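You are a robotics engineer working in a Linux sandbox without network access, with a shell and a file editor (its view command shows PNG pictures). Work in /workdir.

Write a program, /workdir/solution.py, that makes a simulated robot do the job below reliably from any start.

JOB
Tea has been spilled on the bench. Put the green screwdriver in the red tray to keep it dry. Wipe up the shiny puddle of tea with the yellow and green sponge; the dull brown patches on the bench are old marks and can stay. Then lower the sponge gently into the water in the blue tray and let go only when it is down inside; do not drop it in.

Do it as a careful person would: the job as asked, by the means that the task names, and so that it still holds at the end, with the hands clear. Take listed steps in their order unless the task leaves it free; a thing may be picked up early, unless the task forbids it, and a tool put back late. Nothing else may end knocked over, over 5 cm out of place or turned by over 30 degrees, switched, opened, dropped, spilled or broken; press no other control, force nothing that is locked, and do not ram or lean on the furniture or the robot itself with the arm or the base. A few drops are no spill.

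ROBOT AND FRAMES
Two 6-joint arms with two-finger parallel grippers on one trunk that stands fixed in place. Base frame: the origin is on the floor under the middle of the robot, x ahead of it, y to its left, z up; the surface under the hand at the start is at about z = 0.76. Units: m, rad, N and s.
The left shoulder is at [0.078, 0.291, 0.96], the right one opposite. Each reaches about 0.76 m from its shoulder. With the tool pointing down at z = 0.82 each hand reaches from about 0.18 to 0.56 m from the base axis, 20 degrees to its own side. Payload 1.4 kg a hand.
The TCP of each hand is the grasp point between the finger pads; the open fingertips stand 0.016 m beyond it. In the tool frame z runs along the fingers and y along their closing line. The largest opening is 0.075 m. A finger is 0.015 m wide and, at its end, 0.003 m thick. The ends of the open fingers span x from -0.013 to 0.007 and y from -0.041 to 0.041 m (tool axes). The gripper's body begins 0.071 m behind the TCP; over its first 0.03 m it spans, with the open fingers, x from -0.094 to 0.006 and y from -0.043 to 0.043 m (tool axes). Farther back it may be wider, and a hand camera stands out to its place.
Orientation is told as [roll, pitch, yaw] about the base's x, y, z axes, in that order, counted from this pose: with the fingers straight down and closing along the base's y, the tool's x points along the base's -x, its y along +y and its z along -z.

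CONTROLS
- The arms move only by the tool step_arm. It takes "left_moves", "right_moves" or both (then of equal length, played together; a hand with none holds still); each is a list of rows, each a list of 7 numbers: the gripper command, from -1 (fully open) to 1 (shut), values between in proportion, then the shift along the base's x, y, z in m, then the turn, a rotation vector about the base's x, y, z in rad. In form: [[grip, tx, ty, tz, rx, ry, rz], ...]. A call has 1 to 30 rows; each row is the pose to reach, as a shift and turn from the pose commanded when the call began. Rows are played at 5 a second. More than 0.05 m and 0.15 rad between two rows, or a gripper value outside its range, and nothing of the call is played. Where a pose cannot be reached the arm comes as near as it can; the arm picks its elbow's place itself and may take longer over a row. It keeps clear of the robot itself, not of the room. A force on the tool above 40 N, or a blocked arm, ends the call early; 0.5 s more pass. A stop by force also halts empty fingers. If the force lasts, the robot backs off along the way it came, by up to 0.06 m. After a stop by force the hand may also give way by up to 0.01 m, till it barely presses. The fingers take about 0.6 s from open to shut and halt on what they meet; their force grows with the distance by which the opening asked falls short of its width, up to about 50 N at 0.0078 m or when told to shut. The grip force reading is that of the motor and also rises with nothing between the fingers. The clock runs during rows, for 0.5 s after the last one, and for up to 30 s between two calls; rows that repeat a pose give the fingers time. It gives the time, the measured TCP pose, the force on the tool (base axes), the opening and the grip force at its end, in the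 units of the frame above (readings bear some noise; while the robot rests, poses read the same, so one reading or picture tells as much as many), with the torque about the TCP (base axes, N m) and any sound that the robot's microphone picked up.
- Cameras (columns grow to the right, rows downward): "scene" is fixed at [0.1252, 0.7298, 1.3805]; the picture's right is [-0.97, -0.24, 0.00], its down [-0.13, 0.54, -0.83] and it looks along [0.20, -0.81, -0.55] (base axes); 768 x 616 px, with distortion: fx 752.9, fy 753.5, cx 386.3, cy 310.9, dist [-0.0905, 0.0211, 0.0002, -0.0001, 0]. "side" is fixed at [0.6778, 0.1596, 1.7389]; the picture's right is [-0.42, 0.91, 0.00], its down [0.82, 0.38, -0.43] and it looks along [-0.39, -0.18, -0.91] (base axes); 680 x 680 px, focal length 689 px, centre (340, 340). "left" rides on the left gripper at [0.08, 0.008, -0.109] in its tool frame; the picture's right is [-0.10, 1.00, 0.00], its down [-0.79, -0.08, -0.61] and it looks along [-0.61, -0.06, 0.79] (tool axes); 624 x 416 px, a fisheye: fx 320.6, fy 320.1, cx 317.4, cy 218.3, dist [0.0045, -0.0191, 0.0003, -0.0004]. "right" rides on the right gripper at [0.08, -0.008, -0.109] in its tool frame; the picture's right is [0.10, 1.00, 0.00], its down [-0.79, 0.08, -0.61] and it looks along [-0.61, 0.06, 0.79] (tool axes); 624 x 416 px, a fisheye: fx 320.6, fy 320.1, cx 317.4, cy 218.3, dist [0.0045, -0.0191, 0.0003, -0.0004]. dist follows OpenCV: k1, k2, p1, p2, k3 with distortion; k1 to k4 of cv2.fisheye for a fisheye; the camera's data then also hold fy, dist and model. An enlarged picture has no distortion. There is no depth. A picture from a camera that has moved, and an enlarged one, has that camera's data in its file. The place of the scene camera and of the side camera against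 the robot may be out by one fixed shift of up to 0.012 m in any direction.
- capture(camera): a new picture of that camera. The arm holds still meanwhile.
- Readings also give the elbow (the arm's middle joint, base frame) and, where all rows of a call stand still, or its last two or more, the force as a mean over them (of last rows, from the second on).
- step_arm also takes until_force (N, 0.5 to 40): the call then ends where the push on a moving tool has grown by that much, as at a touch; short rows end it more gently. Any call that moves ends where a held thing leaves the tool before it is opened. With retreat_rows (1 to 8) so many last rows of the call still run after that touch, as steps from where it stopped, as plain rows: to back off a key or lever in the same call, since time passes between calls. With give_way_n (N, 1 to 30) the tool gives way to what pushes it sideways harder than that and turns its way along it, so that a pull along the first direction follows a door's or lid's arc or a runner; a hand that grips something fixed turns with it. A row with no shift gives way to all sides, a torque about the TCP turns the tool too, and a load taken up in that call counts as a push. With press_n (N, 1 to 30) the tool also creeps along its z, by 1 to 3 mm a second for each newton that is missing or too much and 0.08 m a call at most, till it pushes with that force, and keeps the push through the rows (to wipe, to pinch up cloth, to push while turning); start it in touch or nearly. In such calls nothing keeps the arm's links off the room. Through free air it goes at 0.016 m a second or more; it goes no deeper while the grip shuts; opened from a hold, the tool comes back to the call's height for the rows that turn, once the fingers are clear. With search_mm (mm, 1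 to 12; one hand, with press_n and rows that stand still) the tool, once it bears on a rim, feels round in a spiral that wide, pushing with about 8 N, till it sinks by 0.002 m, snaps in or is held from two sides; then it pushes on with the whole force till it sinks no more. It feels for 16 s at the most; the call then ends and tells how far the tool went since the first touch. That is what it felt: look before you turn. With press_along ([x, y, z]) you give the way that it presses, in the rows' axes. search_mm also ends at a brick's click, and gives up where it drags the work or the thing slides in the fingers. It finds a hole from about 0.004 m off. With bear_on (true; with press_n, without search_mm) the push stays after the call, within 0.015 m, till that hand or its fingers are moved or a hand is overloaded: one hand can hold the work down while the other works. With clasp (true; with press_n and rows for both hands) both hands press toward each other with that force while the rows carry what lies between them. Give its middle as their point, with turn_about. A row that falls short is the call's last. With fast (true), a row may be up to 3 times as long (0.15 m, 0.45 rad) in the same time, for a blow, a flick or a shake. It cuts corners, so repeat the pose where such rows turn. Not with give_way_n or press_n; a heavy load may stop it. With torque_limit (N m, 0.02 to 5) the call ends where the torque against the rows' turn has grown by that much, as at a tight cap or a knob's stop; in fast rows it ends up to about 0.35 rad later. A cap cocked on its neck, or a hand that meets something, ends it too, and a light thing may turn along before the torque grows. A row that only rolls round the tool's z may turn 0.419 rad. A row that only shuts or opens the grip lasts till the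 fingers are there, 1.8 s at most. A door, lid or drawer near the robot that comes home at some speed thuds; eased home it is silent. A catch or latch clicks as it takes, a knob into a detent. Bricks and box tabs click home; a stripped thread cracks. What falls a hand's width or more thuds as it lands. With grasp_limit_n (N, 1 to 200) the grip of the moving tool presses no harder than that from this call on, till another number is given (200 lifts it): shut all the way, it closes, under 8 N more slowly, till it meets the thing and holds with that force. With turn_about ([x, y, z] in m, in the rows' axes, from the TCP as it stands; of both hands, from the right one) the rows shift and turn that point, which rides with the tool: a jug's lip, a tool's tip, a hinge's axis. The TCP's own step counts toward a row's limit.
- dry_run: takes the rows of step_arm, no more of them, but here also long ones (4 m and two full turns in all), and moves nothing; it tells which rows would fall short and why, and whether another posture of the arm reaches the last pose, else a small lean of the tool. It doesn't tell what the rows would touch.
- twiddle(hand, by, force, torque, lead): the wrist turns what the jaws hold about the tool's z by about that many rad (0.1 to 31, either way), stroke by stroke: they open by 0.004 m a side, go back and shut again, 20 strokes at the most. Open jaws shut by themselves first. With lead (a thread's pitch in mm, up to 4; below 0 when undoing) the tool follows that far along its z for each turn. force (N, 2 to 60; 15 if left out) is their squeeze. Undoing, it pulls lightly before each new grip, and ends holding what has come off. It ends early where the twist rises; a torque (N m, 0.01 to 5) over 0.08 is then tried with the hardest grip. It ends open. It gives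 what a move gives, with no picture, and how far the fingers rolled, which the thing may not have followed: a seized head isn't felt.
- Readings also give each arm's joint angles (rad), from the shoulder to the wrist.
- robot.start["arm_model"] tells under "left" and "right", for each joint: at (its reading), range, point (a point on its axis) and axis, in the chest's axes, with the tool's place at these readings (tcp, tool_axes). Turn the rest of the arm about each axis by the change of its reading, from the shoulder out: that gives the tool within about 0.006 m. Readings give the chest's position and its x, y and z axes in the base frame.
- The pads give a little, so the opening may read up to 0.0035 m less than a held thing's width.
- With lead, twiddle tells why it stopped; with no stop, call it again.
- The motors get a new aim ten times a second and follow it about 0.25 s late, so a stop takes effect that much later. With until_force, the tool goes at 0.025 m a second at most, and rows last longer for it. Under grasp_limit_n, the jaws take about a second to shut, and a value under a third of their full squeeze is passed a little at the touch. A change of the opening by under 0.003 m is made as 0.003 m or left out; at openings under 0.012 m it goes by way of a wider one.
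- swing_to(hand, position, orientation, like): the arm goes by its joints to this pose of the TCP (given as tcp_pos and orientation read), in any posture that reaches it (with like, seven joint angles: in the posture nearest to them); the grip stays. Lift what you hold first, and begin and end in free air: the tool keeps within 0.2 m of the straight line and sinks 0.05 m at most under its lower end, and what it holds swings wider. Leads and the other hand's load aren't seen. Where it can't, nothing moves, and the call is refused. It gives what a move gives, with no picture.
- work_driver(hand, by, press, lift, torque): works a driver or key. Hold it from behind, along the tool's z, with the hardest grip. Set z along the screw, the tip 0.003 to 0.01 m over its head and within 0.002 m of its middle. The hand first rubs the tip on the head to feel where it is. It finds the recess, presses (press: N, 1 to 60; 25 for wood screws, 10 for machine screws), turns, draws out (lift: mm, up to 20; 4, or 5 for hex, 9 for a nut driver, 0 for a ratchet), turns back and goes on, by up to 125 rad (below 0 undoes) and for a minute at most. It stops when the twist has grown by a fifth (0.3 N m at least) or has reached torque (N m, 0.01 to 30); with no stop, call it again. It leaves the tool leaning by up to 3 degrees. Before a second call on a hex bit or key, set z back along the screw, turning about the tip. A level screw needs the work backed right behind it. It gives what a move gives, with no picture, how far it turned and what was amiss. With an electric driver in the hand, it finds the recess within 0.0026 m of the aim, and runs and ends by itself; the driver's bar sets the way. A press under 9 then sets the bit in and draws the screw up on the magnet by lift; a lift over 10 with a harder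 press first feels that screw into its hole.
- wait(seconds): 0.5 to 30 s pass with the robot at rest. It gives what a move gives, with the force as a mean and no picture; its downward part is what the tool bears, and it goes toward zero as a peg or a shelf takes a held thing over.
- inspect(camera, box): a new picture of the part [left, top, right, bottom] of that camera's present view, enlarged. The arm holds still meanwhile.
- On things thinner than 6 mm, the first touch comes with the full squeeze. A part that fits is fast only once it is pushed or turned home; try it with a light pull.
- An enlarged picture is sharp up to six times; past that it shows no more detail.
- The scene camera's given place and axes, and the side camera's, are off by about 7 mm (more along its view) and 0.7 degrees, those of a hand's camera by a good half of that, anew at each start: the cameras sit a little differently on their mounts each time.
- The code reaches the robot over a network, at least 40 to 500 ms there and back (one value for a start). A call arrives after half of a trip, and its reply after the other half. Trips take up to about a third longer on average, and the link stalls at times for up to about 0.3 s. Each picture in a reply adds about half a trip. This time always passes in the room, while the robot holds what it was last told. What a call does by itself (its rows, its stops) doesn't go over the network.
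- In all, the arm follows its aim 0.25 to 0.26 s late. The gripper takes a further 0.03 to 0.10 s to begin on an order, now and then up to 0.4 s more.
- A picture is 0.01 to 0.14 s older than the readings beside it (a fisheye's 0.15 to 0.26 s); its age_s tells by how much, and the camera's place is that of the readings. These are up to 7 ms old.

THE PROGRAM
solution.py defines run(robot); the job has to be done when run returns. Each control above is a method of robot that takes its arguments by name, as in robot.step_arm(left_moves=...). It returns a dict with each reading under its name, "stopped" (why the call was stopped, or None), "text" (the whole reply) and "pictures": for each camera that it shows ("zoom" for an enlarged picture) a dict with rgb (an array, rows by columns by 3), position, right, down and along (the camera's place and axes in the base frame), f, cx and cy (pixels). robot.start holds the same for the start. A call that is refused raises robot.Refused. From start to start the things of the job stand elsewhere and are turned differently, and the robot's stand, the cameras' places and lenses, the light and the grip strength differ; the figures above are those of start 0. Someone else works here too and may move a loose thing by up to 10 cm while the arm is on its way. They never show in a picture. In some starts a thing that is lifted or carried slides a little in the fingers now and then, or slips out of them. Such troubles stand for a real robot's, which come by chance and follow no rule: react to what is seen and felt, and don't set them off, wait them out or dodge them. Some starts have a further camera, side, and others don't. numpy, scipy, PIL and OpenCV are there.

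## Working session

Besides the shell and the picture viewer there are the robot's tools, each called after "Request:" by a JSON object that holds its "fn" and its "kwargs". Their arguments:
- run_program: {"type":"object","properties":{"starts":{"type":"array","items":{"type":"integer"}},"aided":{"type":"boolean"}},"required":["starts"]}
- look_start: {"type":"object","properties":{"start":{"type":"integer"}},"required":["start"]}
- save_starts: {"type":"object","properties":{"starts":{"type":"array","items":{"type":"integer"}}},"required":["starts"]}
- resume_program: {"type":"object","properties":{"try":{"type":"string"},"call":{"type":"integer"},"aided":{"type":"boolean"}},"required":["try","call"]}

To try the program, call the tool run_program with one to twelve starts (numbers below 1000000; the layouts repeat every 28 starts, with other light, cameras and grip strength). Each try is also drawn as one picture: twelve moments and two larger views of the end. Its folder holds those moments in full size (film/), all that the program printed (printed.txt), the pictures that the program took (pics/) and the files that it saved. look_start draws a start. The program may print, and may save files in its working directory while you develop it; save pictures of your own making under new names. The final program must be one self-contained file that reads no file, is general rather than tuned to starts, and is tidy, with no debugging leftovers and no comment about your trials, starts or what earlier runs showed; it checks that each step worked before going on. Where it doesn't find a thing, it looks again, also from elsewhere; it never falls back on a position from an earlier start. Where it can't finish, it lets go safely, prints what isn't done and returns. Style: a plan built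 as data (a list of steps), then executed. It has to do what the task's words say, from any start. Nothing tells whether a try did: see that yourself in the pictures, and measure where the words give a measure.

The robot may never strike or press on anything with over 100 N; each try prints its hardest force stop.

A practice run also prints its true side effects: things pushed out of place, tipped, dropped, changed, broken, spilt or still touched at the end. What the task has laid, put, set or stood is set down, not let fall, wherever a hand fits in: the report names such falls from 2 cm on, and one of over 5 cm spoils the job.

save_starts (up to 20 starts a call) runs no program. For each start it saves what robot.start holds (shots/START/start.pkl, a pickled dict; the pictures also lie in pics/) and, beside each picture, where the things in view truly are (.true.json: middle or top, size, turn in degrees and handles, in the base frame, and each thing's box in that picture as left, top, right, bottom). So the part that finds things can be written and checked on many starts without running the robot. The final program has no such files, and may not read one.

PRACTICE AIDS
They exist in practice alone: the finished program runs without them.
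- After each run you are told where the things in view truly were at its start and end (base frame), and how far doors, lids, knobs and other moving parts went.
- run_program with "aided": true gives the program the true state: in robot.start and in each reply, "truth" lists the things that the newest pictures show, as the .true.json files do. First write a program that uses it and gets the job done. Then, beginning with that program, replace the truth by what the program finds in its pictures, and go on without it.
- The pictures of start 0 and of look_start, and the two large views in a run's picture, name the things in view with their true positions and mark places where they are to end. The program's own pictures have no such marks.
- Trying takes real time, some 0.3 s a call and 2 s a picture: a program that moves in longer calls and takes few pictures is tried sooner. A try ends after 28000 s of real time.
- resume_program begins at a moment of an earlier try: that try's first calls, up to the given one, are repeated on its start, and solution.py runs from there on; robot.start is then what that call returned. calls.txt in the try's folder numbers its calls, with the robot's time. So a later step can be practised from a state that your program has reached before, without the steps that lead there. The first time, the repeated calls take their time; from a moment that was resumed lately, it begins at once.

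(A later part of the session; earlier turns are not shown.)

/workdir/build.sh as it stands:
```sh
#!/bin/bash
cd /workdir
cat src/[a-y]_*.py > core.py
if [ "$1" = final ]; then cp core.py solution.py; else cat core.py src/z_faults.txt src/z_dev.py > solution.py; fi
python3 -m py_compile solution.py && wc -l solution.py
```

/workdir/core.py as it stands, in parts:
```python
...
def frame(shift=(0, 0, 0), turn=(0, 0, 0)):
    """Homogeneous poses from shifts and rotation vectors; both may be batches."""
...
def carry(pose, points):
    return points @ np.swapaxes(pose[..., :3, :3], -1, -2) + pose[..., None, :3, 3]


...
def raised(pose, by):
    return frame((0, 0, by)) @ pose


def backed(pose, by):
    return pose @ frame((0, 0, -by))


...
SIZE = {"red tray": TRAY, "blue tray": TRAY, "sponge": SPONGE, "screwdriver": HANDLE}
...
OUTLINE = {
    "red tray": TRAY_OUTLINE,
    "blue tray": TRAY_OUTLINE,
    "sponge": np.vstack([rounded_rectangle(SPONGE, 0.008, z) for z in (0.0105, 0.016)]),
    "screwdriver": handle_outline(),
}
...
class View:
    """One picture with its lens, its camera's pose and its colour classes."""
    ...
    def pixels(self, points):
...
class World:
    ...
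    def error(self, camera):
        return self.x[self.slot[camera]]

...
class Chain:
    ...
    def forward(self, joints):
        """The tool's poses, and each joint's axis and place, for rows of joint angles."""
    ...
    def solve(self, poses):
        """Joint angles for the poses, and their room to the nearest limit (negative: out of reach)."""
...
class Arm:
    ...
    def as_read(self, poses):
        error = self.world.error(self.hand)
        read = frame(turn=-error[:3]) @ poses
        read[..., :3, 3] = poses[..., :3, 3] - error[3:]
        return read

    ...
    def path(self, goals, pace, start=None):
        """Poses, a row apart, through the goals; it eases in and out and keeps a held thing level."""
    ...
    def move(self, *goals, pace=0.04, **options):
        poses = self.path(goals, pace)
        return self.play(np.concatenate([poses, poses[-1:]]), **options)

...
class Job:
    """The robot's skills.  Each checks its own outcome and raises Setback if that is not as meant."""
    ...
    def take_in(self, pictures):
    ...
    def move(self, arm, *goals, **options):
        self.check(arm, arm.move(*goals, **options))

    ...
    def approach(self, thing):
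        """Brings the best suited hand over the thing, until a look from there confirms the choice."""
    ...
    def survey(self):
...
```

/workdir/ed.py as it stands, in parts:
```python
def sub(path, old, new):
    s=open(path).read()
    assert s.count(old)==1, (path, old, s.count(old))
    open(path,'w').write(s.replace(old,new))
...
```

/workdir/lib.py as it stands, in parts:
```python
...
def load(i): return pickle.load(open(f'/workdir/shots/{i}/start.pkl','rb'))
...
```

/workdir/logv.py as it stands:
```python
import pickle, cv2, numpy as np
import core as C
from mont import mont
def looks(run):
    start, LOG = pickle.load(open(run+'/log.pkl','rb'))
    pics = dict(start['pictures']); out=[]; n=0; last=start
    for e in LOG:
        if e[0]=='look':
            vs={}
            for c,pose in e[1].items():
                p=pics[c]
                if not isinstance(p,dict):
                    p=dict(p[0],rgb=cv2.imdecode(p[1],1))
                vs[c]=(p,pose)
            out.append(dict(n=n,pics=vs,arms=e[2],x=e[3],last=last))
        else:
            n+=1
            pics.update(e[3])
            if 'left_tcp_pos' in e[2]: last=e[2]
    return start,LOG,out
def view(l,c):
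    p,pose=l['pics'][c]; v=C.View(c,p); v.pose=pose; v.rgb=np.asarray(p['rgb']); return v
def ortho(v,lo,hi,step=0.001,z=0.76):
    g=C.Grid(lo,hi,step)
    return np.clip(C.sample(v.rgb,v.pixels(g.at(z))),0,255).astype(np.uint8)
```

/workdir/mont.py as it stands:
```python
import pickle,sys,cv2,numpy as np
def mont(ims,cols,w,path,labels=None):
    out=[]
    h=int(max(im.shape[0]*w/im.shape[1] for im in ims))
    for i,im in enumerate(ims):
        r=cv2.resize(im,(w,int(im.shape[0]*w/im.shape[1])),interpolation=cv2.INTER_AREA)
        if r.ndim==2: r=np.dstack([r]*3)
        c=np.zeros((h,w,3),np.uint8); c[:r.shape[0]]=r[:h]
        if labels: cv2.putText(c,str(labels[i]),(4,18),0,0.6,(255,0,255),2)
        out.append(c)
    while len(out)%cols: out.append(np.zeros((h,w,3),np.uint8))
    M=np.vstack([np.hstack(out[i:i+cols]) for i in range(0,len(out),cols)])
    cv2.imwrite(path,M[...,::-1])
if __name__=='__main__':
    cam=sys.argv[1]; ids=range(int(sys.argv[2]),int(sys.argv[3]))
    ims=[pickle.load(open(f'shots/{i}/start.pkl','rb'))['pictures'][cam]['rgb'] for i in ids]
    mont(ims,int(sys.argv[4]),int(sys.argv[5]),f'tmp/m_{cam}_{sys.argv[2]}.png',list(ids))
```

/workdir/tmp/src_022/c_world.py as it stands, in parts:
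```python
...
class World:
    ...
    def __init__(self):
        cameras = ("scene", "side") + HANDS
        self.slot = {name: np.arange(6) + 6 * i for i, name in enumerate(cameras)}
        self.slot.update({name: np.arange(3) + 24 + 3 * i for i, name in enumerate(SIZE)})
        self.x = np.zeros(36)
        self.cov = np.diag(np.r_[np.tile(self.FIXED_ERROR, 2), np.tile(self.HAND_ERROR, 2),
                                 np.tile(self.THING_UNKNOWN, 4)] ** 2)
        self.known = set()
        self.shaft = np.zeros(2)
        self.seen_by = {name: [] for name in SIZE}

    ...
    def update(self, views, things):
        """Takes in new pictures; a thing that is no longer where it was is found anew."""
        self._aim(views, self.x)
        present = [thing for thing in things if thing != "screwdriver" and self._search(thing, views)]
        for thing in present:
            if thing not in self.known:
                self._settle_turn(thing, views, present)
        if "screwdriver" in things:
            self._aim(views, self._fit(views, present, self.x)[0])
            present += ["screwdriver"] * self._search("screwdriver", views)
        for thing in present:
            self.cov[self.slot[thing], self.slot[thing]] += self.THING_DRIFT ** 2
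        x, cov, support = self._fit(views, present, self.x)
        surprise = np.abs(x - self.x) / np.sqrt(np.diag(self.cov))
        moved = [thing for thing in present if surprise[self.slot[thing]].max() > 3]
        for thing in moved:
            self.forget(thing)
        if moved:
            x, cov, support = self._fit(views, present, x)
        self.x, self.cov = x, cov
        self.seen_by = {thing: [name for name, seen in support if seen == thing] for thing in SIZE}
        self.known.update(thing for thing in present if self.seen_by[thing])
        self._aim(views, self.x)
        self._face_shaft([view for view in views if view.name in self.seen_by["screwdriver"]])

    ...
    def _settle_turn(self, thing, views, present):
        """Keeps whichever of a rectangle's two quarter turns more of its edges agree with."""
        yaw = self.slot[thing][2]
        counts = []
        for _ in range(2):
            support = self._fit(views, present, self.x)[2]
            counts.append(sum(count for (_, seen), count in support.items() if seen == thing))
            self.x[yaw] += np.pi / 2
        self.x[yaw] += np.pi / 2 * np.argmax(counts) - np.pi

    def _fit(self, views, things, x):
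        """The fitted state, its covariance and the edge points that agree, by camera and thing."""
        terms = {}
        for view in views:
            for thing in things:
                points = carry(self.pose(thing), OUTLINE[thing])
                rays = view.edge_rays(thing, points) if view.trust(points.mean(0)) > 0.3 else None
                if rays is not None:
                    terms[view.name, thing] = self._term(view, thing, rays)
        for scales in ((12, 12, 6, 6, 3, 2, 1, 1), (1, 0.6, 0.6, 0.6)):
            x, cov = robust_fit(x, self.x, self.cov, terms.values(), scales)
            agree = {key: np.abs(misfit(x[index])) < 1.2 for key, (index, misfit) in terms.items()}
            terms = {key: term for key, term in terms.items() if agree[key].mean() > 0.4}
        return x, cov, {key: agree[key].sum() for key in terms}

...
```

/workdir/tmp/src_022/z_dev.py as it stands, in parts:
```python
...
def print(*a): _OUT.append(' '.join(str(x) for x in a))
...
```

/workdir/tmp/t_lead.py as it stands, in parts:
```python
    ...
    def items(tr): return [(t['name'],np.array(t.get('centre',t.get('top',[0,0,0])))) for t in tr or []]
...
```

View /workdir/tmp/m1.png

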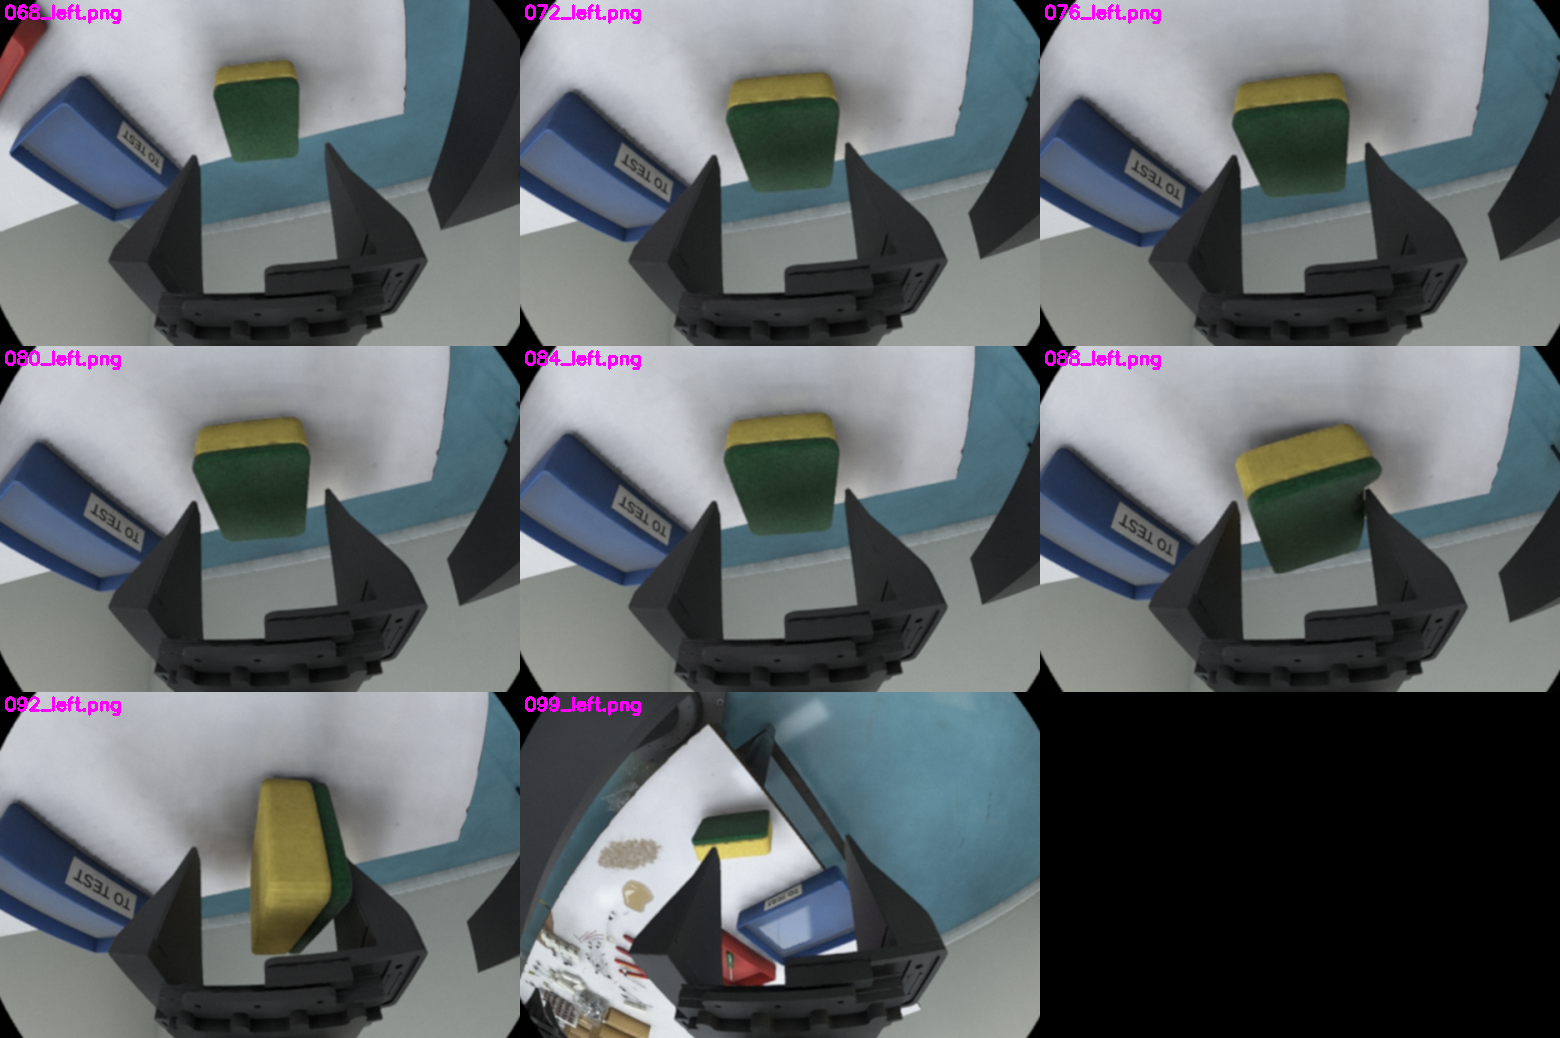

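```bash
cd /workdir && cat > tmp/t_str.py <<'E'
import sys,glob,pickle; sys.path.insert(0,'/workdir')
import numpy as np, core as C
rows=[]
for r in sorted(sum((glob.glob('runs/'+a) for a in sys.argv[1:]),[])):
    try: start,LOG=pickle.load(open(r+'/log.pkl','rb'))
    except Exception: continue
    seq=[];last=None;done=False
    for e in LOG:
        if e[0]=='step_arm':
            last=e[1]
            if e[1].get('grasp_limit_n')==7: break
        if e[0]=='look' and last:
            h='left' if 'left_moves' in last else 'right'
            pose=e[2][h][0]; x=e[3][30:33]; sp=C.frame((x[0],x[1],0.776),(0,0,x[2]))
            tips=C.carry(pose,np.array([[0,0,0.016]]))[0]; l=C.carry(np.linalg.inv(sp),tips[None])[0]
            sgn=np.sign(sp[:3,1]@pose[:3,1])
            if np.linalg.norm(l[:2])<0.05 and l[2]<0.045 and not e[2][h][2]:
                yaw=np.degrees(np.arcsin(np.clip(sp[:3,0]@pose[:3,1],-1,1))); 
                seq.append((l[1]*sgn*1000,(l[2]-0.016)*1000,yaw,'until_force' in last))
    up=[s for s in seq if not s[3]]; dn=[s for s in seq if s[3]]
    if up and dn:
        rows.append((len(up),up[-1][0],dn[0][0],len(dn),dn[0][1]))
        if len(sys.argv)<=2 or abs(dn[0][0])>3.5 or len(up)>3: print(r[5:],' '.join(f"{'v' if s[3] else ''}{s[0]:.1f}/{s[1]:.0f}/{s[2]:.0f}" for s in seq))
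R=np.array(rows); print(len(R),'lineups',np.bincount(R[:,0].astype(int)),'descents',np.bincount(R[:,3].astype(int)))
for n,c in (('before',R[:,1]),('after',R[:,2]),('drift',R[:,2]-R[:,1])): print(n,'rms',np.sqrt((c**2).mean()).round(2),np.percentile(np.abs(c),[50,75,90,97,100]).round(1))
E
python3 tmp/t_str.py '014_*' '015_*' '016_*' '017_*' '018_*' '019_*' '021_*' '022_*'
```

```text
014_start67 1.6/14/-1 v-3.8/-19/-0
017_start250007 -3.2/9/-0 0.9/8/0 v4.4/-14/-0
69 lineups [ 0 38 31] descents [ 0 65  4]
before rms 1.23 [1.  1.5 2.1 2.3 2.6]
after rms 1.52 [1.1 1.6 2.6 3.3 4.4]
drift rms 2.14 [1.4 2.1 3.4 5.  5.5]
```

```bash
cd /workdir && cp solution.py tmp/final_023.py && cat > tmp/exp_line.py <<'E'

def run_up(arm, pose, onward, least):
    (q0, q1), _ = arm.chain.solve(arm.as_read(np.array([pose, onward])))
    way = q1 - q0
    ends = arm.chain.forward(np.array([q0, q0 - np.sign(way) * np.maximum(np.abs(way), least)]))[0]
    return pose @ np.linalg.inv(ends[0]) @ ends[1]

def run(robot):
    job = Job(robot); job.survey()
    arm, grasp = job.approach("sponge")
    target = raised(job.world.pose("sponge") @ grasp, 0.055)
    rng = np.random.default_rng(1); out = {}
    for trial in range(8):
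        goal = frame(rng.uniform(-0.015, 0.015, 3) * [1, 1, 0]) @ target @ frame(turn=(0, 0, rng.uniform(-0.1, 0.1)))
        first = frame(rng.uniform(-0.008, 0.008, 3)) @ backed(goal, 0.09)
        side = raised(frame(rng.uniform(-0.04, 0.04, 3) * [1, 1, 0]) @ first, 0.02)
        off = lambda p: (np.linalg.inv(arm.pose) @ p)[:3, 3]
        for name in "ABCD":
            arm.move(side, first)
            over = backed(goal, 0.035); hist = []
            for n in range(4):
                if name == "A": arm.move(over, pace=0.02)
                if name == "B": arm.move(*([backed(over, 0.03)] if n else []), over, pace=0.02)
                if name == "C": arm.move(run_up(arm, over, goal, 0.02), over, pace=0.02)
                if name == "D": arm.move(run_up(arm, over, goal, 0.045), over, pace=0.02)
                hist.append(round(off(over)[1] * 1000, 1))
                if (np.abs(off(over)) < [0.006, 0.0025 if name == "A" else 0.0015, 0.01]).all(): break
            end = backed(goal, 0.017 * (trial % 2))
            arm.move(end, pace=0.008, until_force=18)
            out.setdefault(name, []).append((hist, (off(end) * 1000).round(1).tolist()))
    open("out.txt", "w").write(repr(out))
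E
cat core.py tmp/exp_line.py > solution.py; python3 -m py_compile solution.py
```

```text
(no output)
```

Request:
{"fn": "run_program", "kwargs": {"starts": [155,250007,67,30], "aided": true}}

```text
start 155: the program ran to its end; ended at 233 s after 114 calls; force stops 0; side effects: sponge was laid on the spill, not wiped over it; picture: runs/025_start155/film.png
truly, at the start (base frame, m): terminal screwdriver middle [0.254, -0.217, 0.768], turned -151.0 degrees; tray reject top [0.558, -0.001, 0.763], turned 3.0 degrees; sponge middle [0.342, 0.237, 0.776]; TO TEST tray middle [0.543, 0.224, 0.78], turned -91.0 degrees; lead plug middle [0.328, -0.131, 0.764], turned to 0.0 degrees (shut 0.0, open 75.0); lead cable middle [0.341, -0.182, 0.763], turned to -0.0 degrees (shut 0.0, open 75.0); output lead middle [0.358, -0.217, 0.763], turned -141.0 degrees; rubber band middle [0.371, -0.229, 0.761], turned -90.0 degrees; wire offcut middle [0.341, -0.276, 0.761], turned -90.0 degrees; crimping pliers middle [0.467, -0.17, 0.766], turned 12.0 degrees; wire offcut middle [0.352, -0.276, 0.761], turned -90.0 degrees; wire offcut middle [0.329, -0.291, 0.761], turned -90.0 degrees; crimping pliers handle middle [0.471, -0.198, 0.766], turned to 0.0 degrees (shut 0.0, open 32.0); wire offcut middle [0.317, -0.312, 0.761], turned -90.0 degrees; lead plug middle [0.365, -0.3, 0.764], turned to -0.1 degrees (shut 0.0, open 75.0); lead plug middle [0.351, -0.337, 0.764], turned to -0.1 degrees (shut 0.0, open 75.0)
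truly, at the end (base frame, m): terminal screwdriver middle [0.254, -0.217, 0.768], turned -151.0 degrees; tray reject top [0.558, -0.001, 0.763], turned 3.0 degrees; sponge middle [0.342, 0.237, 0.776]; TO TEST tray middle [0.543, 0.224, 0.78], turned -91.0 degrees; wire offcut middle [0.31, -0.355, 0.761], turned -90.0 degrees; wire offcut middle [0.317, -0.312, 0.761], turned -90.0 degrees; lead plug middle [0.351, -0.337, 0.764], turned to -0.1 degrees (shut 0.0, open 75.0); wire offcut middle [0.329, -0.291, 0.761], turned -90.0 degrees; wire offcut middle [0.341, -0.276, 0.761], turned -90.0 degrees; lead plug middle [0.365, -0.3, 0.764], turned to -0.1 degrees (shut 0.0, open 75.0); wire offcut middle [0.352, -0.276, 0.761], turned -90.0 degrees; lead cable middle [0.378, -0.352, 0.763], turned to -0.1 degrees (shut 0.0, open 75.0); lead cable middle [0.373, -0.385, 0.763], turned to -0.1 degrees (shut 0.0, open 75.0); output lead middle [0.399, -0.347, 0.762], turned -10.0 degrees; output lead middle [0.391, -0.389, 0.762], turned -153.0 degrees; wired led driver middle [0.336, -0.456, 0.77], turned 16.0 degrees
truly, parts that move: lead plug turns from 0 (shut) to 75 (open) degrees: 0 at the start, 0 to 0 on the way, 0 at the end; lead cable turns from 0 (shut) to 75 (open) degrees: -0 at the start, -0 to -0 on the way, -0 at the end; crimping pliers handle turns from 0 (shut) to 32 (open) degrees: 0 at the start, 0 to 0 on the way, 0 at the end; lead plug turns from 0 (shut) to 75 (open) degrees: -0.1 at the start, -0.1 to -0.1 on the way, -0.1 at the end; lead plug turns from 0 (shut) to 75 (open) degrees: -0.1 at the start, -0.1 to -0.1 on the way, -0.1 at the end; lead cable turns from 0 (shut) to 75 (open) degrees: -0.1 at the start, -0.1 to -0.1 on the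 way, -0.1 at the end; lead cable turns from 0 (shut) to 75 (open) degrees: -0.1 at the start, -0.1 to -0.1 on the way, -0.1 at the end

start 250007: the program ran to its end; ended at 200 s after 113 calls; force stops 0; side effects: sponge was laid on the spill, not wiped over it; picture: runs/025_start250007/film.png
truly, at the start (base frame, m): terminal screwdriver middle [0.349, -0.083, 0.768], turned 59.0 degrees; tray reject top [0.679, 0.043, 0.763], turned 177.0 degrees; sponge middle [0.39, 0.303, 0.776]; TO TEST tray middle [0.658, 0.238, 0.78], turned 10.0 degrees; wired led driver middle [0.334, -0.449, 0.77], turned 15.0 degrees; wired led driver middle [0.369, -0.438, 0.77], turned 16.0 degrees; output lead middle [0.343, -0.49, 0.774], turned 15.0 degrees; output lead middle [0.379, -0.479, 0.774], turned 16.0 degrees; wired led driver middle [0.405, -0.427, 0.77], turned 16.0 degrees; lead cable middle [0.365, -0.521, 0.773], turned to 1.1 degrees (shut 0.0, open 75.0); terminal release button middle [0.435, -0.431, 0.779], slid to -0.0 (shut 0.0, open 0.002); output lead middle [0.412, -0.47, 0.773], turned 16.0 degrees; lead cable middle [0.405, -0.506, 0.775], turned to 1.8 degrees (shut 0.0, open 75.0); wired led driver middle [0.436, -0.406, 0.77], turned 16.0 degrees; output lead middle [0.441, -0.45, 0.774], turned 16.0 degrees; lead cable middle [0.43, -0.505, 0.771], turned to 1.1 degrees (shut 0.0, open 75.0)
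truly, at the end (base frame, m): terminal screwdriver middle [0.349, -0.083, 0.768], turned 59.0 degrees; tray reject top [0.679, 0.043, 0.763], turned 177.0 degrees; sponge middle [0.39, 0.303, 0.776]; TO TEST tray middle [0.658, 0.238, 0.78], turned 10.0 degrees; wired led driver middle [0.334, -0.449, 0.77], turned 15.0 degrees; wired led driver middle [0.369, -0.438, 0.77], turned 16.0 degrees; terminal release button middle [0.332, -0.473, 0.779], slid to -0.0 (shut 0.0, open 0.002); wire offcut middle [0.41, -0.306, 0.761], turned -90.0 degrees; terminal release button middle [0.368, -0.463, 0.779], slid to -0.0 (shut 0.0, open 0.002); wired led driver middle [0.405, -0.427, 0.77], turned 16.0 degrees; terminal release button middle [0.404, -0.452, 0.779], slid to -0.0 (shut 0.0, open 0.002); wire offcut middle [0.417, -0.262, 0.761], turned -90.0 degrees; wired led driver middle [0.436, -0.406, 0.77], turned 16.0 degrees; terminal release button middle [0.435, -0.431, 0.779], slid to -0.0 (shut 0.0, open 0.002); output lead middle [0.343, -0.49, 0.774], turned 15.0 degrees; output lead middle [0.379, -0.479, 0.774], turned 16.0 degrees
truly, parts that move: lead cable turns from 0 (shut) to 75 (open) degrees: 1.1 at the start, 1.1 to 1.1 on the way, 1.1 at the end; terminal release button slides from 0 (shut) to 2 (open) mm: -0 at the start, -0 to -0 on the way, -0 at the end; lead cable turns from 0 (shut) to 75 (open) degrees: 1.8 at the start, 1.8 to 1.8 on the way, 1.8 at the end; lead cable turns from 0 (shut) to 75 (open) degrees: 1.1 at the start, 1.1 to 1.1 on the way, 1.1 at the end; lead plug turns from 0 (shut) to 75 (open) degrees: -0.1 at the start, -0.1 to -0.1 on the way, -0.1 at the end

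start 67: the program ran to its end; ended at 218 s after 115 calls; force stops 0; side effects: sponge was laid on the spill, not wiped over it; picture: runs/025_start67/film.png
truly, at the start (base frame, m): terminal screwdriver middle [0.252, -0.259, 0.768], turned -128.0 degrees; tray reject top [0.54, -0.01, 0.763], turned 0.0 degrees; sponge middle [0.322, 0.102, 0.776]; TO TEST tray middle [0.596, 0.211, 0.78], turned -133.0 degrees; lead plug middle [0.328, -0.131, 0.764], turned to 0.0 degrees (shut 0.0, open 75.0); lead cable middle [0.341, -0.182, 0.763], turned to -0.0 degrees (shut 0.0, open 75.0); output lead middle [0.358, -0.217, 0.763], turned -141.0 degrees; rubber band middle [0.371, -0.229, 0.761], turned -90.0 degrees; crimping pliers middle [0.467, -0.17, 0.766], turned 12.0 degrees; wire offcut middle [0.341, -0.276, 0.761], turned -90.0 degrees; wire offcut middle [0.352, -0.276, 0.761], turned -90.0 degrees; crimping pliers handle middle [0.471, -0.198, 0.766], turned to 0.0 degrees (shut 0.0, open 32.0); wire offcut middle [0.329, -0.291, 0.761], turned -90.0 degrees; lead plug middle [0.365, -0.3, 0.764], turned to -0.1 degrees (shut 0.0, open 75.0); wire offcut middle [0.317, -0.312, 0.761], turned -90.0 degrees; lead plug middle [0.351, -0.337, 0.764], turned to -0.1 degrees (shut 0.0, open 75.0)
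truly, at the end (base frame, m): terminal screwdriver middle [0.252, -0.259, 0.768], turned -128.0 degrees; tray reject top [0.54, -0.01, 0.763], turned 0.0 degrees; sponge middle [0.322, 0.102, 0.776]; TO TEST tray middle [0.596, 0.211, 0.78], turned -133.0 degrees; wire offcut middle [0.317, -0.312, 0.761], turned -90.0 degrees; wire offcut middle [0.31, -0.355, 0.761], turned -90.0 degrees; wire offcut middle [0.329, -0.291, 0.761], turned -90.0 degrees; lead plug middle [0.351, -0.337, 0.764], turned to -0.1 degrees (shut 0.0, open 75.0); wire offcut middle [0.341, -0.276, 0.761], turned -90.0 degrees; lead plug middle [0.365, -0.3, 0.764], turned to -0.1 degrees (shut 0.0, open 75.0); wire offcut middle [0.352, -0.276, 0.761], turned -90.0 degrees; lead cable middle [0.378, -0.352, 0.763], turned to -0.1 degrees (shut 0.0, open 75.0); lead cable middle [0.373, -0.385, 0.763], turned to -0.1 degrees (shut 0.0, open 75.0); output lead middle [0.399, -0.347, 0.762], turned -10.0 degrees; output lead middle [0.391, -0.389, 0.762], turned -153.0 degrees; lead plug middle [0.375, -0.42, 0.764], turned to -0.0 degrees (shut 0.0, open 75.0)
truly, parts that move: lead plug turns from 0 (shut) to 75 (open) degrees: 0 at the start, 0 to 0 on the way, 0 at the end; lead cable turns from 0 (shut) to 75 (open) degrees: -0 at the start, -0 to -0 on the way, -0 at the end; crimping pliers handle turns from 0 (shut) to 32 (open) degrees: 0 at the start, 0 to 0 on the way, 0 at the end; lead plug turns from 0 (shut) to 75 (open) degrees: -0.1 at the start, -0.1 to -0.1 on the way, -0.1 at the end; lead plug turns from 0 (shut) to 75 (open) degrees: -0.1 at the start, -0.1 to -0.1 on the way, -0.1 at the end; lead cable turns from 0 (shut) to 75 (open) degrees: -0.1 at the start,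 -0.1 to -0.1 on the way, -0.1 at the end; lead cable turns from 0 (shut) to 75 (open) degrees: -0.1 at the start, -0.1 to -0.1 on the way, -0.1 at the end; lead plug turns from 0 (shut) to 75 (open) degrees: -0 at the start, -0 to -0 on the way, -0 at the end

start 30: the program ran to its end; ended at 239 s after 133 calls; force stops 0; side effects: sponge was laid on the spill, not wiped over it; picture: runs/025_start30/film.png
truly, at the start (base frame, m): terminal screwdriver middle [0.384, -0.101, 0.768], turned 4.0 degrees; tray reject top [0.581, 0.012, 0.763], turned -96.0 degrees; sponge middle [0.519, 0.213, 0.776]; TO TEST tray middle [0.738, 0.229, 0.78], turned 3.0 degrees; wired led driver middle [0.334, -0.499, 0.77], turned 15.0 degrees; wired led driver middle [0.369, -0.488, 0.77], turned 16.0 degrees; output lead middle [0.342, -0.54, 0.774], turned 15.0 degrees; wired led driver middle [0.405, -0.477, 0.77], turned 16.0 degrees; output lead middle [0.379, -0.529, 0.774], turned 16.0 degrees; wired led driver middle [0.436, -0.456, 0.77], turned 16.0 degrees; output lead middle [0.412, -0.52, 0.773], turned 16.0 degrees; wire offcut middle [0.41, -0.356, 0.761], turned -90.0 degrees; lead cable middle [0.365, -0.571, 0.773], turned to 1.1 degrees (shut 0.0, open 75.0); lead cable middle [0.405, -0.556, 0.775], turned to 1.8 degrees (shut 0.0, open 75.0); output lead middle [0.441, -0.5, 0.774], turned 16.0 degrees; wire offcut middle [0.417, -0.312, 0.761], turned -90.0 degrees
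truly, at the end (base frame, m): terminal screwdriver middle [0.384, -0.101, 0.768], turned 4.0 degrees; tray reject top [0.581, 0.012, 0.763], turned -96.0 degrees; sponge middle [0.519, 0.213, 0.776]; TO TEST tray middle [0.738, 0.229, 0.78], turned 3.0 degrees; wire offcut middle [0.41, -0.356, 0.761], turned -90.0 degrees; wire offcut middle [0.417, -0.312, 0.761], turned -90.0 degrees; wire offcut middle [0.429, -0.291, 0.761], turned -90.0 degrees; REJECT tray middle [0.581, 0.012, 0.78], turned -96.0 degrees; wire offcut middle [0.44, -0.277, 0.761], turned -90.0 degrees; lead plug middle [0.451, -0.337, 0.764], turned to -0.1 degrees (shut 0.0, open 75.0); wired led driver middle [0.334, -0.499, 0.77], turned 15.0 degrees; wired led driver middle [0.369, -0.488, 0.77], turned 16.0 degrees; wire offcut middle [0.452, -0.276, 0.761], turned -90.0 degrees; lead plug middle [0.465, -0.301, 0.764], turned to -0.1 degrees (shut 0.0, open 75.0); wired led driver middle [0.405, -0.477, 0.77], turned 16.0 degrees; terminal release button middle [0.332, -0.523, 0.779], slid to -0.0 (shut 0.0, open 0.002)
truly, parts that move: lead cable turns from 0 (shut) to 75 (open) degrees: 1.1 at the start, 1.1 to 1.1 on the way, 1.1 at the end; lead cable turns from 0 (shut) to 75 (open) degrees: 1.8 at the start, 1.8 to 1.8 on the way, 1.8 at the end; lead plug turns from 0 (shut) to 75 (open) degrees: -0.1 at the start, -0.1 to -0.1 on the way, -0.1 at the end; lead plug turns from 0 (shut) to 75 (open) degrees: -0.1 at the start, -0.1 to -0.1 on the way, -0.1 at the end; lead cable turns from 0 (shut) to 75 (open) degrees: -0.1 at the start, -0.1 to -0.1 on the way, -0.1 at the end; terminal release button slides from 0 (shut) to 2 (open) mm: -0 at the start, -0 to -0 on the way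, -0 at the end
```

```bash
cd /workdir && cp tmp/final_023.py solution.py && cat > tmp/t_exp.py <<'E'
import glob,sys,numpy as np
tot={}
for r in sorted(glob.glob('runs/'+sys.argv[1])):
    o=eval(open(r+'/out.txt').read(),{'np':np}); print(r)
    for n,L in o.items():
        print('  ',n,' '.join(f"{len(h)}:{h[-1]:+.1f}>{e[1]:+.1f}" for h,e in L),' z',np.mean([e[2] for h,e in L]).round(1)); tot.setdefault(n,[]).extend((len(h),h[-1],*e) for h,e in L)
for n,L in tot.items():
    L=np.array(L); print(n,'moves',L[:,0].mean().round(2),'before',np.sqrt((L[:,1]**2).mean()).round(2),'after xyz rms',np.sqrt((L[:,2:]**2).mean(0)).round(2),'max y',np.abs(L[:,3]).max())
E
python3 tmp/t_exp.py '025_*'
```

```text
runs/025_start155
   A 1:-0.9>+0.3 1:+1.5>-0.2 1:+0.3>+1.2 1:+0.9>-1.4 1:+0.1>+0.6 1:+1.3>-0.9 1:+0.5>+1.7 1:-1.3>+1.7  z 0.3
   B 2:+0.2>-0.5 1:-0.4>-0.4 1:+0.5>-1.5 1:+0.3>+0.3 1:+1.0>+0.8 1:+0.2>-0.8 1:-1.2>+0.3 1:+0.7>+0.3  z -0.2
   C 1:+1.2>+0.8 1:+0.8>+0.5 1:-0.9>+1.3 1:+0.8>-0.9 2:+0.3>+0.5 1:+0.7>-0.3 1:+0.2>-1.4 2:-0.9>+1.2  z 0.0
   D 2:-0.5>+0.3 1:-0.5>-0.2 1:+1.1>+1.3 1:+1.0>+0.1 1:+1.1>+0.2 1:+0.3>+0.5 1:-0.0>+1.8 1:+1.0>-0.4  z -0.2
runs/025_start250007
   A 1:+2.5>-1.8 1:-0.2>+1.5 1:-2.1>-0.3 1:+1.0>+0.4 1:+1.7>-2.5 1:-1.1>-2.4 1:+0.0>-0.2 1:-1.6>-1.8  z -0.2
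   B 1:+1.5>-0.7 1:+0.6>+0.1 1:+1.4>+0.2 1:+1.2>-0.1 2:-0.3>-0.6 1:+1.2>+0.5 1:-0.1>+0.2 1:-0.3>-1.3  z -0.2
   C 1:+1.0>+0.9 1:+0.3>+1.1 1:+0.5>+0.7 1:-0.5>-0.2 2:+0.2>-0.9 1:-1.5>-0.6 1:+0.9>-1.6 1:+0.1>-0.1  z -0.4
   D 1:-0.8>-0.4 1:+0.2>+0.2 2:+0.3>-0.8 1:+1.0>+0.8 1:-0.9>-0.4 1:-0.7>-0.5 1:-0.2>-0.2 1:-1.3>+1.0  z -0.1
runs/025_start30
   A 1:+2.3>+3.1 1:+1.2>+0.1 2:-1.6>+3.9 1:-1.6>+2.5 2:+1.1>+2.2 1:+0.7>+1.1 1:-1.0>+3.5 1:-1.1>+2.5  z -1.5
   B 2:+1.0>+2.1 2:-0.1>+0.6 3:+1.0>-0.7 1:+0.1>+1.0 3:+1.1>+0.5 1:+0.5>+3.6 3:+0.8>+0.5 3:+0.8>+0.1  z -0.4
   C 2:-1.3>-0.7 4:+1.2>-1.6 1:-0.5>-0.6 2:+1.5>-1.9 1:+1.3>-0.0 1:+1.2>+2.1 1:+0.6>+1.8 1:+1.2>+0.1  z -0.2
   D 2:+0.9>-2.1 2:-0.9>-2.3 3:+0.0>-0.2 2:-0.6>-1.6 2:-1.0>+0.1 1:+0.5>+1.8 2:+0.6>-1.0 2:+0.0>-0.6  z 0.5
runs/025_start67
   A 1:+1.1>+0.4 1:-1.8>+1.1 1:+0.4>-0.4 1:-0.8>+0.3 1:-1.3>+0.7 1:-0.9>+0.2 1:+0.5>+0.8 1:-0.2>-0.4  z -0.7
   B 1:-0.8>+1.0 2:+1.0>+1.2 1:+0.4>+0.4 1:-0.2>-1.0 1:-1.2>+1.9 2:+0.5>+1.6 1:+0.4>+0.1 1:+0.3>+0.2  z -0.4
   C 2:+0.5>-0.2 1:-1.4>+1.1 1:-0.4>+1.2 1:+0.4>-0.3 1:-0.1>+0.1 1:-0.5>+0.0 1:+1.1>+1.3 2:-0.7>+0.2  z -0.0
   D 1:+1.1>+0.5 2:+0.2>+0.1 1:-1.5>+0.1 1:-1.1>+1.1 1:-1.3>+1.4 1:+0.1>-0.4 1:+0.0>+1.7 1:-0.2>-0.5  z 0.0
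A moves 1.06 before 1.25 after xyz rms [2.22 1.68 1.44] max y 3.9
B moves 1.44 before 0.78 after xyz rms [1.55 1.07 0.96] max y 3.6
C moves 1.31 before 0.88 after xyz rms [1.12 1.01 0.78] max y 2.1
D moves 1.34 before 0.79 after xyz rms [1.2  1.   0.71] max y 2.3
```

Request:
{"fn": "save_starts", "kwargs": {"starts": [155]}}

```text
shots/155: start.pkl, pics/000_scene.true.json, pics/000_right.true.json, pics/000_left.true.json, pics/000_side.true.json
```

```bash
cd /workdir && cat > replay2.py <<'E'
"""Replays a run from its pics/ folder alone (readings are derived from the hand cameras' poses)."""
import pickle, cv2, json, glob, numpy as np
import core as C
class Fake:
    Refused=KeyError
def pic(p):
    d=json.load(open(p[:-4]+'.json')); d['rgb']=cv2.imread(p)[...,::-1].copy(); return d
def looks(run,start_no,upto=9999):
    start=pickle.load(open(f'/workdir/shots/{start_no}/start.pkl','rb')); r=Fake(); r.start=start; job=C.Job(r)
    mount={h:np.linalg.inv(job.arms[h].reading)@C.View(h,start['pictures'][h]).given for h in C.HANDS}
    groups=[]
    for f in sorted(glob.glob(f'/workdir/runs/{run}/pics/*.png')):
        n,c=f.split('/')[-1][:-4].split('_')
        if int(n)==0 or int(n)>upto: continue
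        if c=='scene': groups.append((int(n),{}))
        groups[-1][1][c]=f
    for n,g in groups:
        P={c:pic(f) for c,f in g.items()}
        for h in C.HANDS:
            if h in P:
                a=job.arms[h]; a.reading=C.View(h,P[h]).given@np.linalg.inv(mount[h]); a.joints=a.chain.solve(a.reading[None])[0][0]
                if h=='right': a.width=0.075 if 'left' in P else 0.03
        job.take_in(P)
        for c,v in job.views.items(): v.rgb=P[c]['rgb']
        yield n,job
E
cat > tmp/t_155.py <<'E'
import sys; sys.path.insert(0,'/workdir')
from replay2 import *
from logv import mont
ims=[];lab=[]
for n,job in looks('024_start155',155,92):
    w=job.world; a=job.arms['left']
    if 'left' in job.views:
        sp=w.pose('sponge'); tips=C.carry(np.linalg.inv(sp),C.carry(a.pose,C.FINGER_TIPS))
        e=w.error('left')
        print(n,'sponge' in w.known,w.seen_by['sponge'],(w.x[30:33]*[1000,1000,57.3]).round(1),'tips',(tips*1000).round(1).tolist(),'E',np.degrees(e[:3]).round(1),(e[3:]*1000).round(1),'mount',(a.mount.shift*1000).round(1))
        if n>=70:
            v=job.views['left']; im=v.rgb.copy()
            im=cv2.resize(im,None,fx=3,fy=3,interpolation=cv2.INTER_CUBIC)
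            for u in v.pixels(C.carry(sp,C.OUTLINE['sponge'])): cv2.circle(im,tuple((u*3+1).astype(int)),2,(255,0,0),-1)
            for u in v.pixels(C.carry(a.pose,C.FINGER_TIPS)): cv2.circle(im,tuple((u*3+1).astype(int)),3,(0,255,255),-1)
            ims.append(im[180:900,600:1320]); lab.append(str(n))
mont(ims,3,480,'/workdir/tmp/m1.png',lab)
E
python3 tmp/t_155.py
```

```text
4 True ['scene', 'side', 'left'] [342.8 245.7  75.1] tips [[52.3, 91.3, 178.6], [129.3, 72.2, 178.4]] E [-0.  -1.6 -1.6] [0.  9.6 6.4] mount [ 3.   2.4 -6.3]
52 True ['scene', 'side', 'left'] [341.8 245.8  75. ] tips [[52.9, 92.5, 178.7], [130.0, 73.6, 178.5]] E [-0.  -1.6 -1.7] [-0.8 10.1  6.6] mount [ 3.   2.4 -6.3]
56 True ['scene', 'side', 'left'] [341.7 246.1  74.9] tips [[53.0, 92.5, 178.9], [130.2, 73.6, 178.7]] E [-0.  -1.5 -1.7] [-0.8 10.6  6.7] mount [ 3.   2.4 -6.3]
66 True ['scene', 'left'] [341.7 246.4  75.1] tips [[-47.6, -38.5, 77.8], [-48.0, 40.9, 78.9]] E [-0.6 -0.6 -1.2] [-1.9  5.2  3.8] mount [ 3.3  2.4 -6.2]
70 True ['scene', 'side', 'left'] [341.9 246.6  75. ] tips [[-26.2, -42.8, 29.4], [-26.3, 36.6, 29.2]] E [-0.5 -0.5 -1.5] [-2.5  5.   3.7] mount [ 3.3  2.4 -6.2]
74 True ['scene', 'side', 'left'] [341.7 246.6  75. ] tips [[-23.0, -36.4, 23.5], [-22.6, 43.0, 24.3]] E [-0.5 -0.4 -1.5] [-2.7  5.2  3.5] mount [ 3.3  2.4 -6.2]
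78 True ['scene', 'side', 'left'] [341.6 246.8  75. ] tips [[-21.6, -36.7, 24.3], [-21.6, 42.7, 25.0]] E [-0.5 -0.5 -1.6] [-2.5  5.4  3.5] mount [ 3.3  2.4 -6.2]
82 True ['scene', 'side', 'left'] [341.4 246.8  75. ] tips [[-22.0, -42.5, 29.8], [-22.1, 36.9, 29.1]] E [-0.5 -0.5 -1.6] [-3.   5.4  3.5] mount [ 3.3  2.4 -6.2]
86 True ['side', 'left'] [338.6 251.6  73.6] tips [[-14.2, -44.8, 3.9], [-16.6, 34.6, 2.9]] E [-0.3 -0.7 -1.1] [-2.5  4.2  2.4] mount [ 3.3  2.4 -6.2]
90 False [] [338.6 251.6  73.6] tips [[-10.1, -43.5, -4.6], [-10.4, 35.9, -5.5]] E [-0.3 -0.7 -1.1] [-2.6  4.2  2.3] mount [ 3.3  2.4 -6.2]
```

View /workdir/tmp/m1.png

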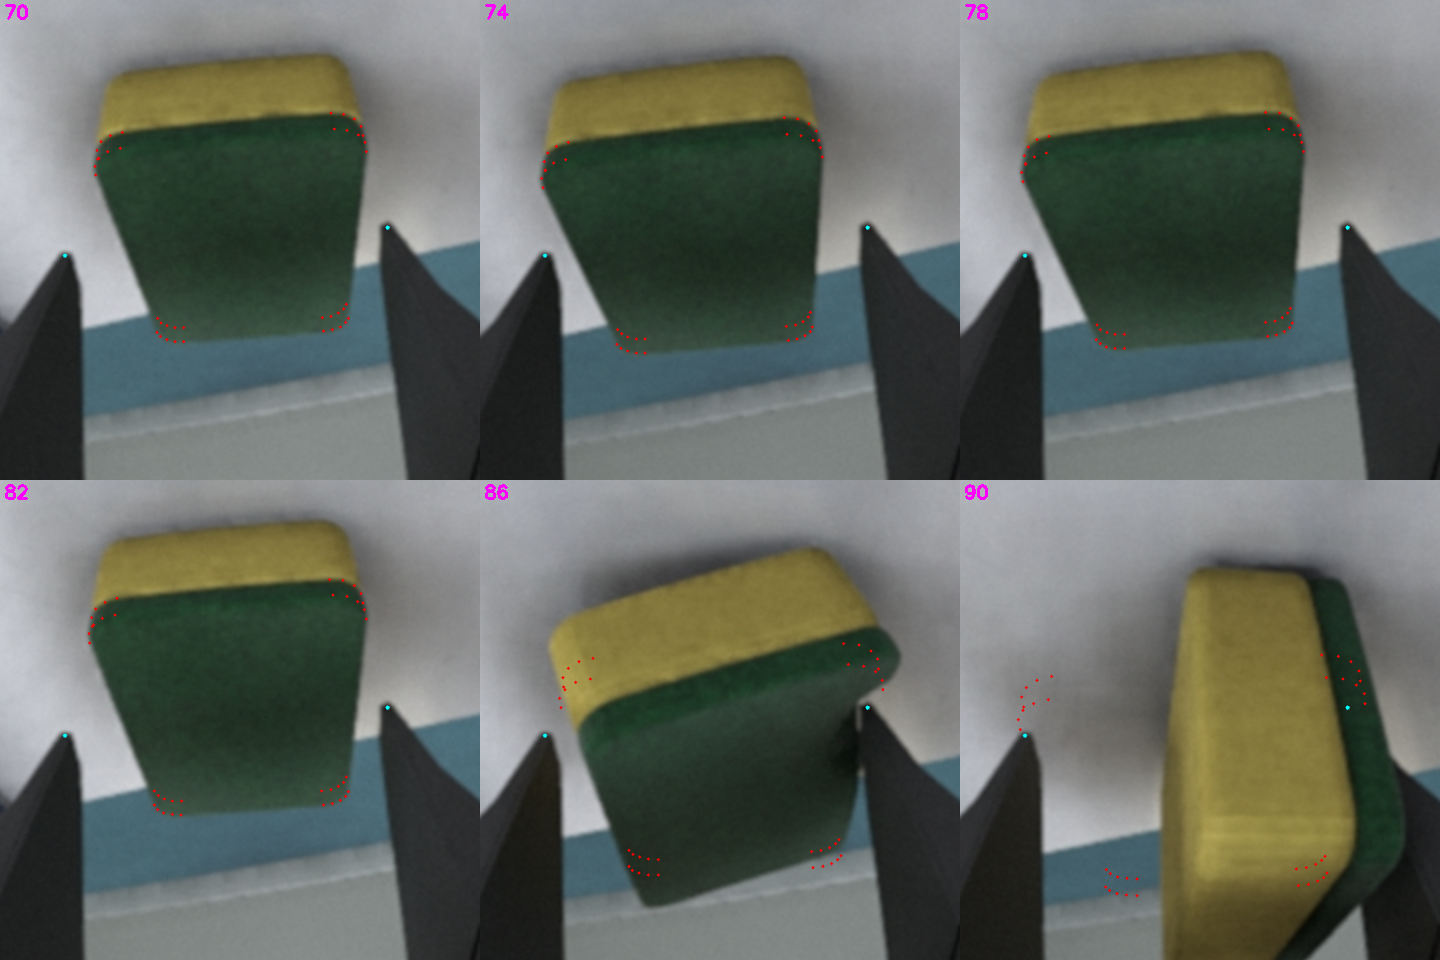

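```bash
cd /workdir && cat > /tmp/e2.py <<'E'
from ed import *
sub('src/c_world.py','''        self.seen_by = {name: [] for name in SIZE}''','''        self.seen_by = {name: {} for name in SIZE}''')
sub('src/c_world.py','''        self.seen_by = {thing: [name for name, seen in support if seen == thing] for thing in SIZE}
''','''        self.seen_by = {thing: {name: agree.mean() for (name, seen), agree in support.items() if seen == thing}
                        for thing in SIZE}
''')
sub('src/c_world.py','''sum(count for (_, seen), count in support.items() if seen == thing)''','''sum(agree.sum() for (_, seen), agree in support.items() if seen == thing)''')
sub('src/c_world.py','''        return x, cov, {key: agree[key].sum() for key in terms}''','''        return x, cov, {key: agree[key] for key in terms}''')
sub('src/c_world.py','''and the edge points that agree, by camera''','''and which edge points agree with it, by camera''')
E
PYTHONPATH=. python3 /tmp/e2.py && ./build.sh final && cat > tmp/t_share.py <<'E'
import sys; sys.path.insert(0,'/workdir')
from replay2 import *
import glob,re,os
for run in sys.argv[1:]:
  for d in sorted(glob.glob('/workdir/runs/'+run)):
    r=d.split('/')[-1]; s=int(r.split('start')[1])
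    if not os.path.exists(f'/workdir/shots/{s}/start.pkl'): continue
    out=[];prev=None
    for n,job in looks(r,s):
        w=job.world
        hs=[h for h in C.HANDS if h in job.views]
        if len(hs)!=1: continue
        a=job.arms[hs[0]]; sp=w.pose('sponge'); t=C.carry(np.linalg.inv(sp),C.carry(a.pose,C.FINGER_TIPS)).mean(0)
        if np.linalg.norm(t[:2])<0.045 and t[2]<0.045:
            out.append(f"z{(t[2]-0.016)*1000:.0f}:{w.seen_by['sponge'].get(hs[0],0):.2f}/{0 if prev is None else np.linalg.norm(sp[:2,3]-prev)*1000:.1f}"); prev=sp[:2,3]
            if t[2]<0.0: break
    print(r,' '.join(out),flush=True)
E
(python3 tmp/t_share.py 024_start155 '022_*' '014_*' > /tmp/s1.txt &  python3 tmp/t_share.py '021_*' '016_*' '017_*' > /tmp/s2.txt; wait); cat /tmp/s1.txt /tmp/s2.txt | cut -c1-110
```

```text
1375 solution.py
024_start155 z13:1.00/0.0 z8:1.00/0.1 z9:1.00/0.2 z13:1.00/0.1 z-13:0.46/5.5 z-21:0.00/0.0
022_start29 z13:0.86/0.0 z7:0.81/0.3 z-19:0.00/0.2
022_start30 z3:0.91/0.0 z10:0.90/0.1 z-20:0.00/0.1
022_start33 z12:1.00/0.0 z-22:1.00/0.2
022_start40 z13:1.00/0.0 z-17:1.00/0.7
022_start53 z15:1.00/0.0 z-19:1.00/0.3
022_start54 z6:0.87/0.0 z-21:0.00/0.1
022_start61 z12:1.00/0.0 z-20:0.99/0.3
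022_start64 z13:1.00/0.0 z-17:1.00/0.6
022_start71 z14:1.00/0.0 z10:1.00/0.1 z-15:1.00/0.4 z-21:1.00/0.3
022_start76 z7:0.71/0.0 z-22:0.00/0.3
014_start60 z12:0.74/0.0 z9:0.77/0.1 z-18:0.00/0.0
014_start61 z12:1.00/0.0 z-21:0.99/0.3
014_start62 z8:0.81/0.0 z-21:1.00/0.3
014_start63 z17:1.00/0.0 z-22:1.00/0.0
014_start64 z13:1.00/0.0 z-18:1.00/0.4
014_start65 z12:0.83/0.0 z8:0.84/0.2 z-23:0.00/0.2
014_start66 z7:0.96/0.0 z5:1.00/0.1 z-15:0.00/0.1 z-16:0.00/283.1
014_start67 z11:0.87/0.0 z-21:1.00/0.2
014_start68 z12:1.00/0.0 z-17:1.00/0.3
014_start69 z7:0.74/0.0 z-19:0.00/0.2
014_start70 z14:1.00/0.0 z11:1.00/0.3 z-21:0.97/0.1
014_start71 z14:1.00/0.0 z9:1.00/0.4 z-15:1.00/0.2
021_start29 z12:0.76/0.0 z6:0.77/0.0 z-15:0.00/0.1 z-19:0.00/180.7
021_start30 z3:0.83/0.0 z8:0.90/0.1 z-20:0.00/0.1
021_start37 z11:0.83/0.0 z7:0.86/0.2 z-20:0.00/0.2
021_start41 z4:0.81/0.0 z8:0.76/0.1 z-20:0.00/0.0
021_start43 z16:1.00/0.0 z9:1.00/0.2 z-16:1.00/0.3 z-7:1.00/209.0
021_start45 z15:1.00/0.0 z-20:1.00/0.4
021_start48 z7:0.80/0.0 z9:0.77/0.1 z-20:0.00/0.1
021_start50 z12:0.87/0.0 z-15:1.00/0.7 z-22:1.00/0.2
021_start52 z18:1.00/0.0 z12:0.99/0.2 z-19:0.97/0.1
021_start54 z6:0.80/0.0 z-20:0.00/0.1
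021_start55 z13:1.00/0.0 z-23:0.93/0.3
021_start59 z6:0.81/0.0 z-20:0.00/0.1
016_start72 z16:1.00/0.0 z12:1.00/0.2 z-20:1.00/0.3
016_start73 z17:1.00/0.0 z12:1.00/0.2 z-16:1.00/0.3 z-20:1.00/0.5
016_start74 z6:0.84/0.0 z-20:0.00/0.4
016_start75 z17:1.00/0.0 z-20:1.00/0.2
016_start76 z7:0.77/0.0 z8:0.73/0.1 z-19:0.94/0.1
016_start77 z16:1.00/0.0 z-21:0.93/0.6
016_start78 z12:0.91/0.0 z7:0.99/0.0 z-15:0.94/0.2 z-3:0.90/232.3
017_start1000 z9:0.81/0.0 z10:0.86/0.4 z-20:0.00/0.1
017_start10021 z17:1.00/0.0 z-21:1.00/0.3
017_start123456 z13:0.86/0.0 z6:0.93/0.1 z-18:0.00/0.1
017_start2003 z14:1.00/0.0 z10:1.00/0.2 z-15:1.00/0.3 z-21:1.00/0.1
017_start250007 z7:0.77/0.0 z5:0.79/0.1 z-17:0.00/0.1
017_start400013 z11:1.00/0.0 z-21:1.00/0.3
017_start500002 z9:0.81/0.0 z-21:1.00/0.1
017_start50044 z15:1.00/0.0 z13:1.00/0.0 z-17:1.00/0.3
017_start5017 z14:1.00/0.0 z-20:1.00/0.3
017_start654321 z14:1.00/0.0 z13:1.00/0.3 z-19:1.00/0.4
017_start777777 z12:1.00/0.0 z-17:0.91/0.5
017_start99991 z7:0.86/0.0 z-20:0.00/0.1
```

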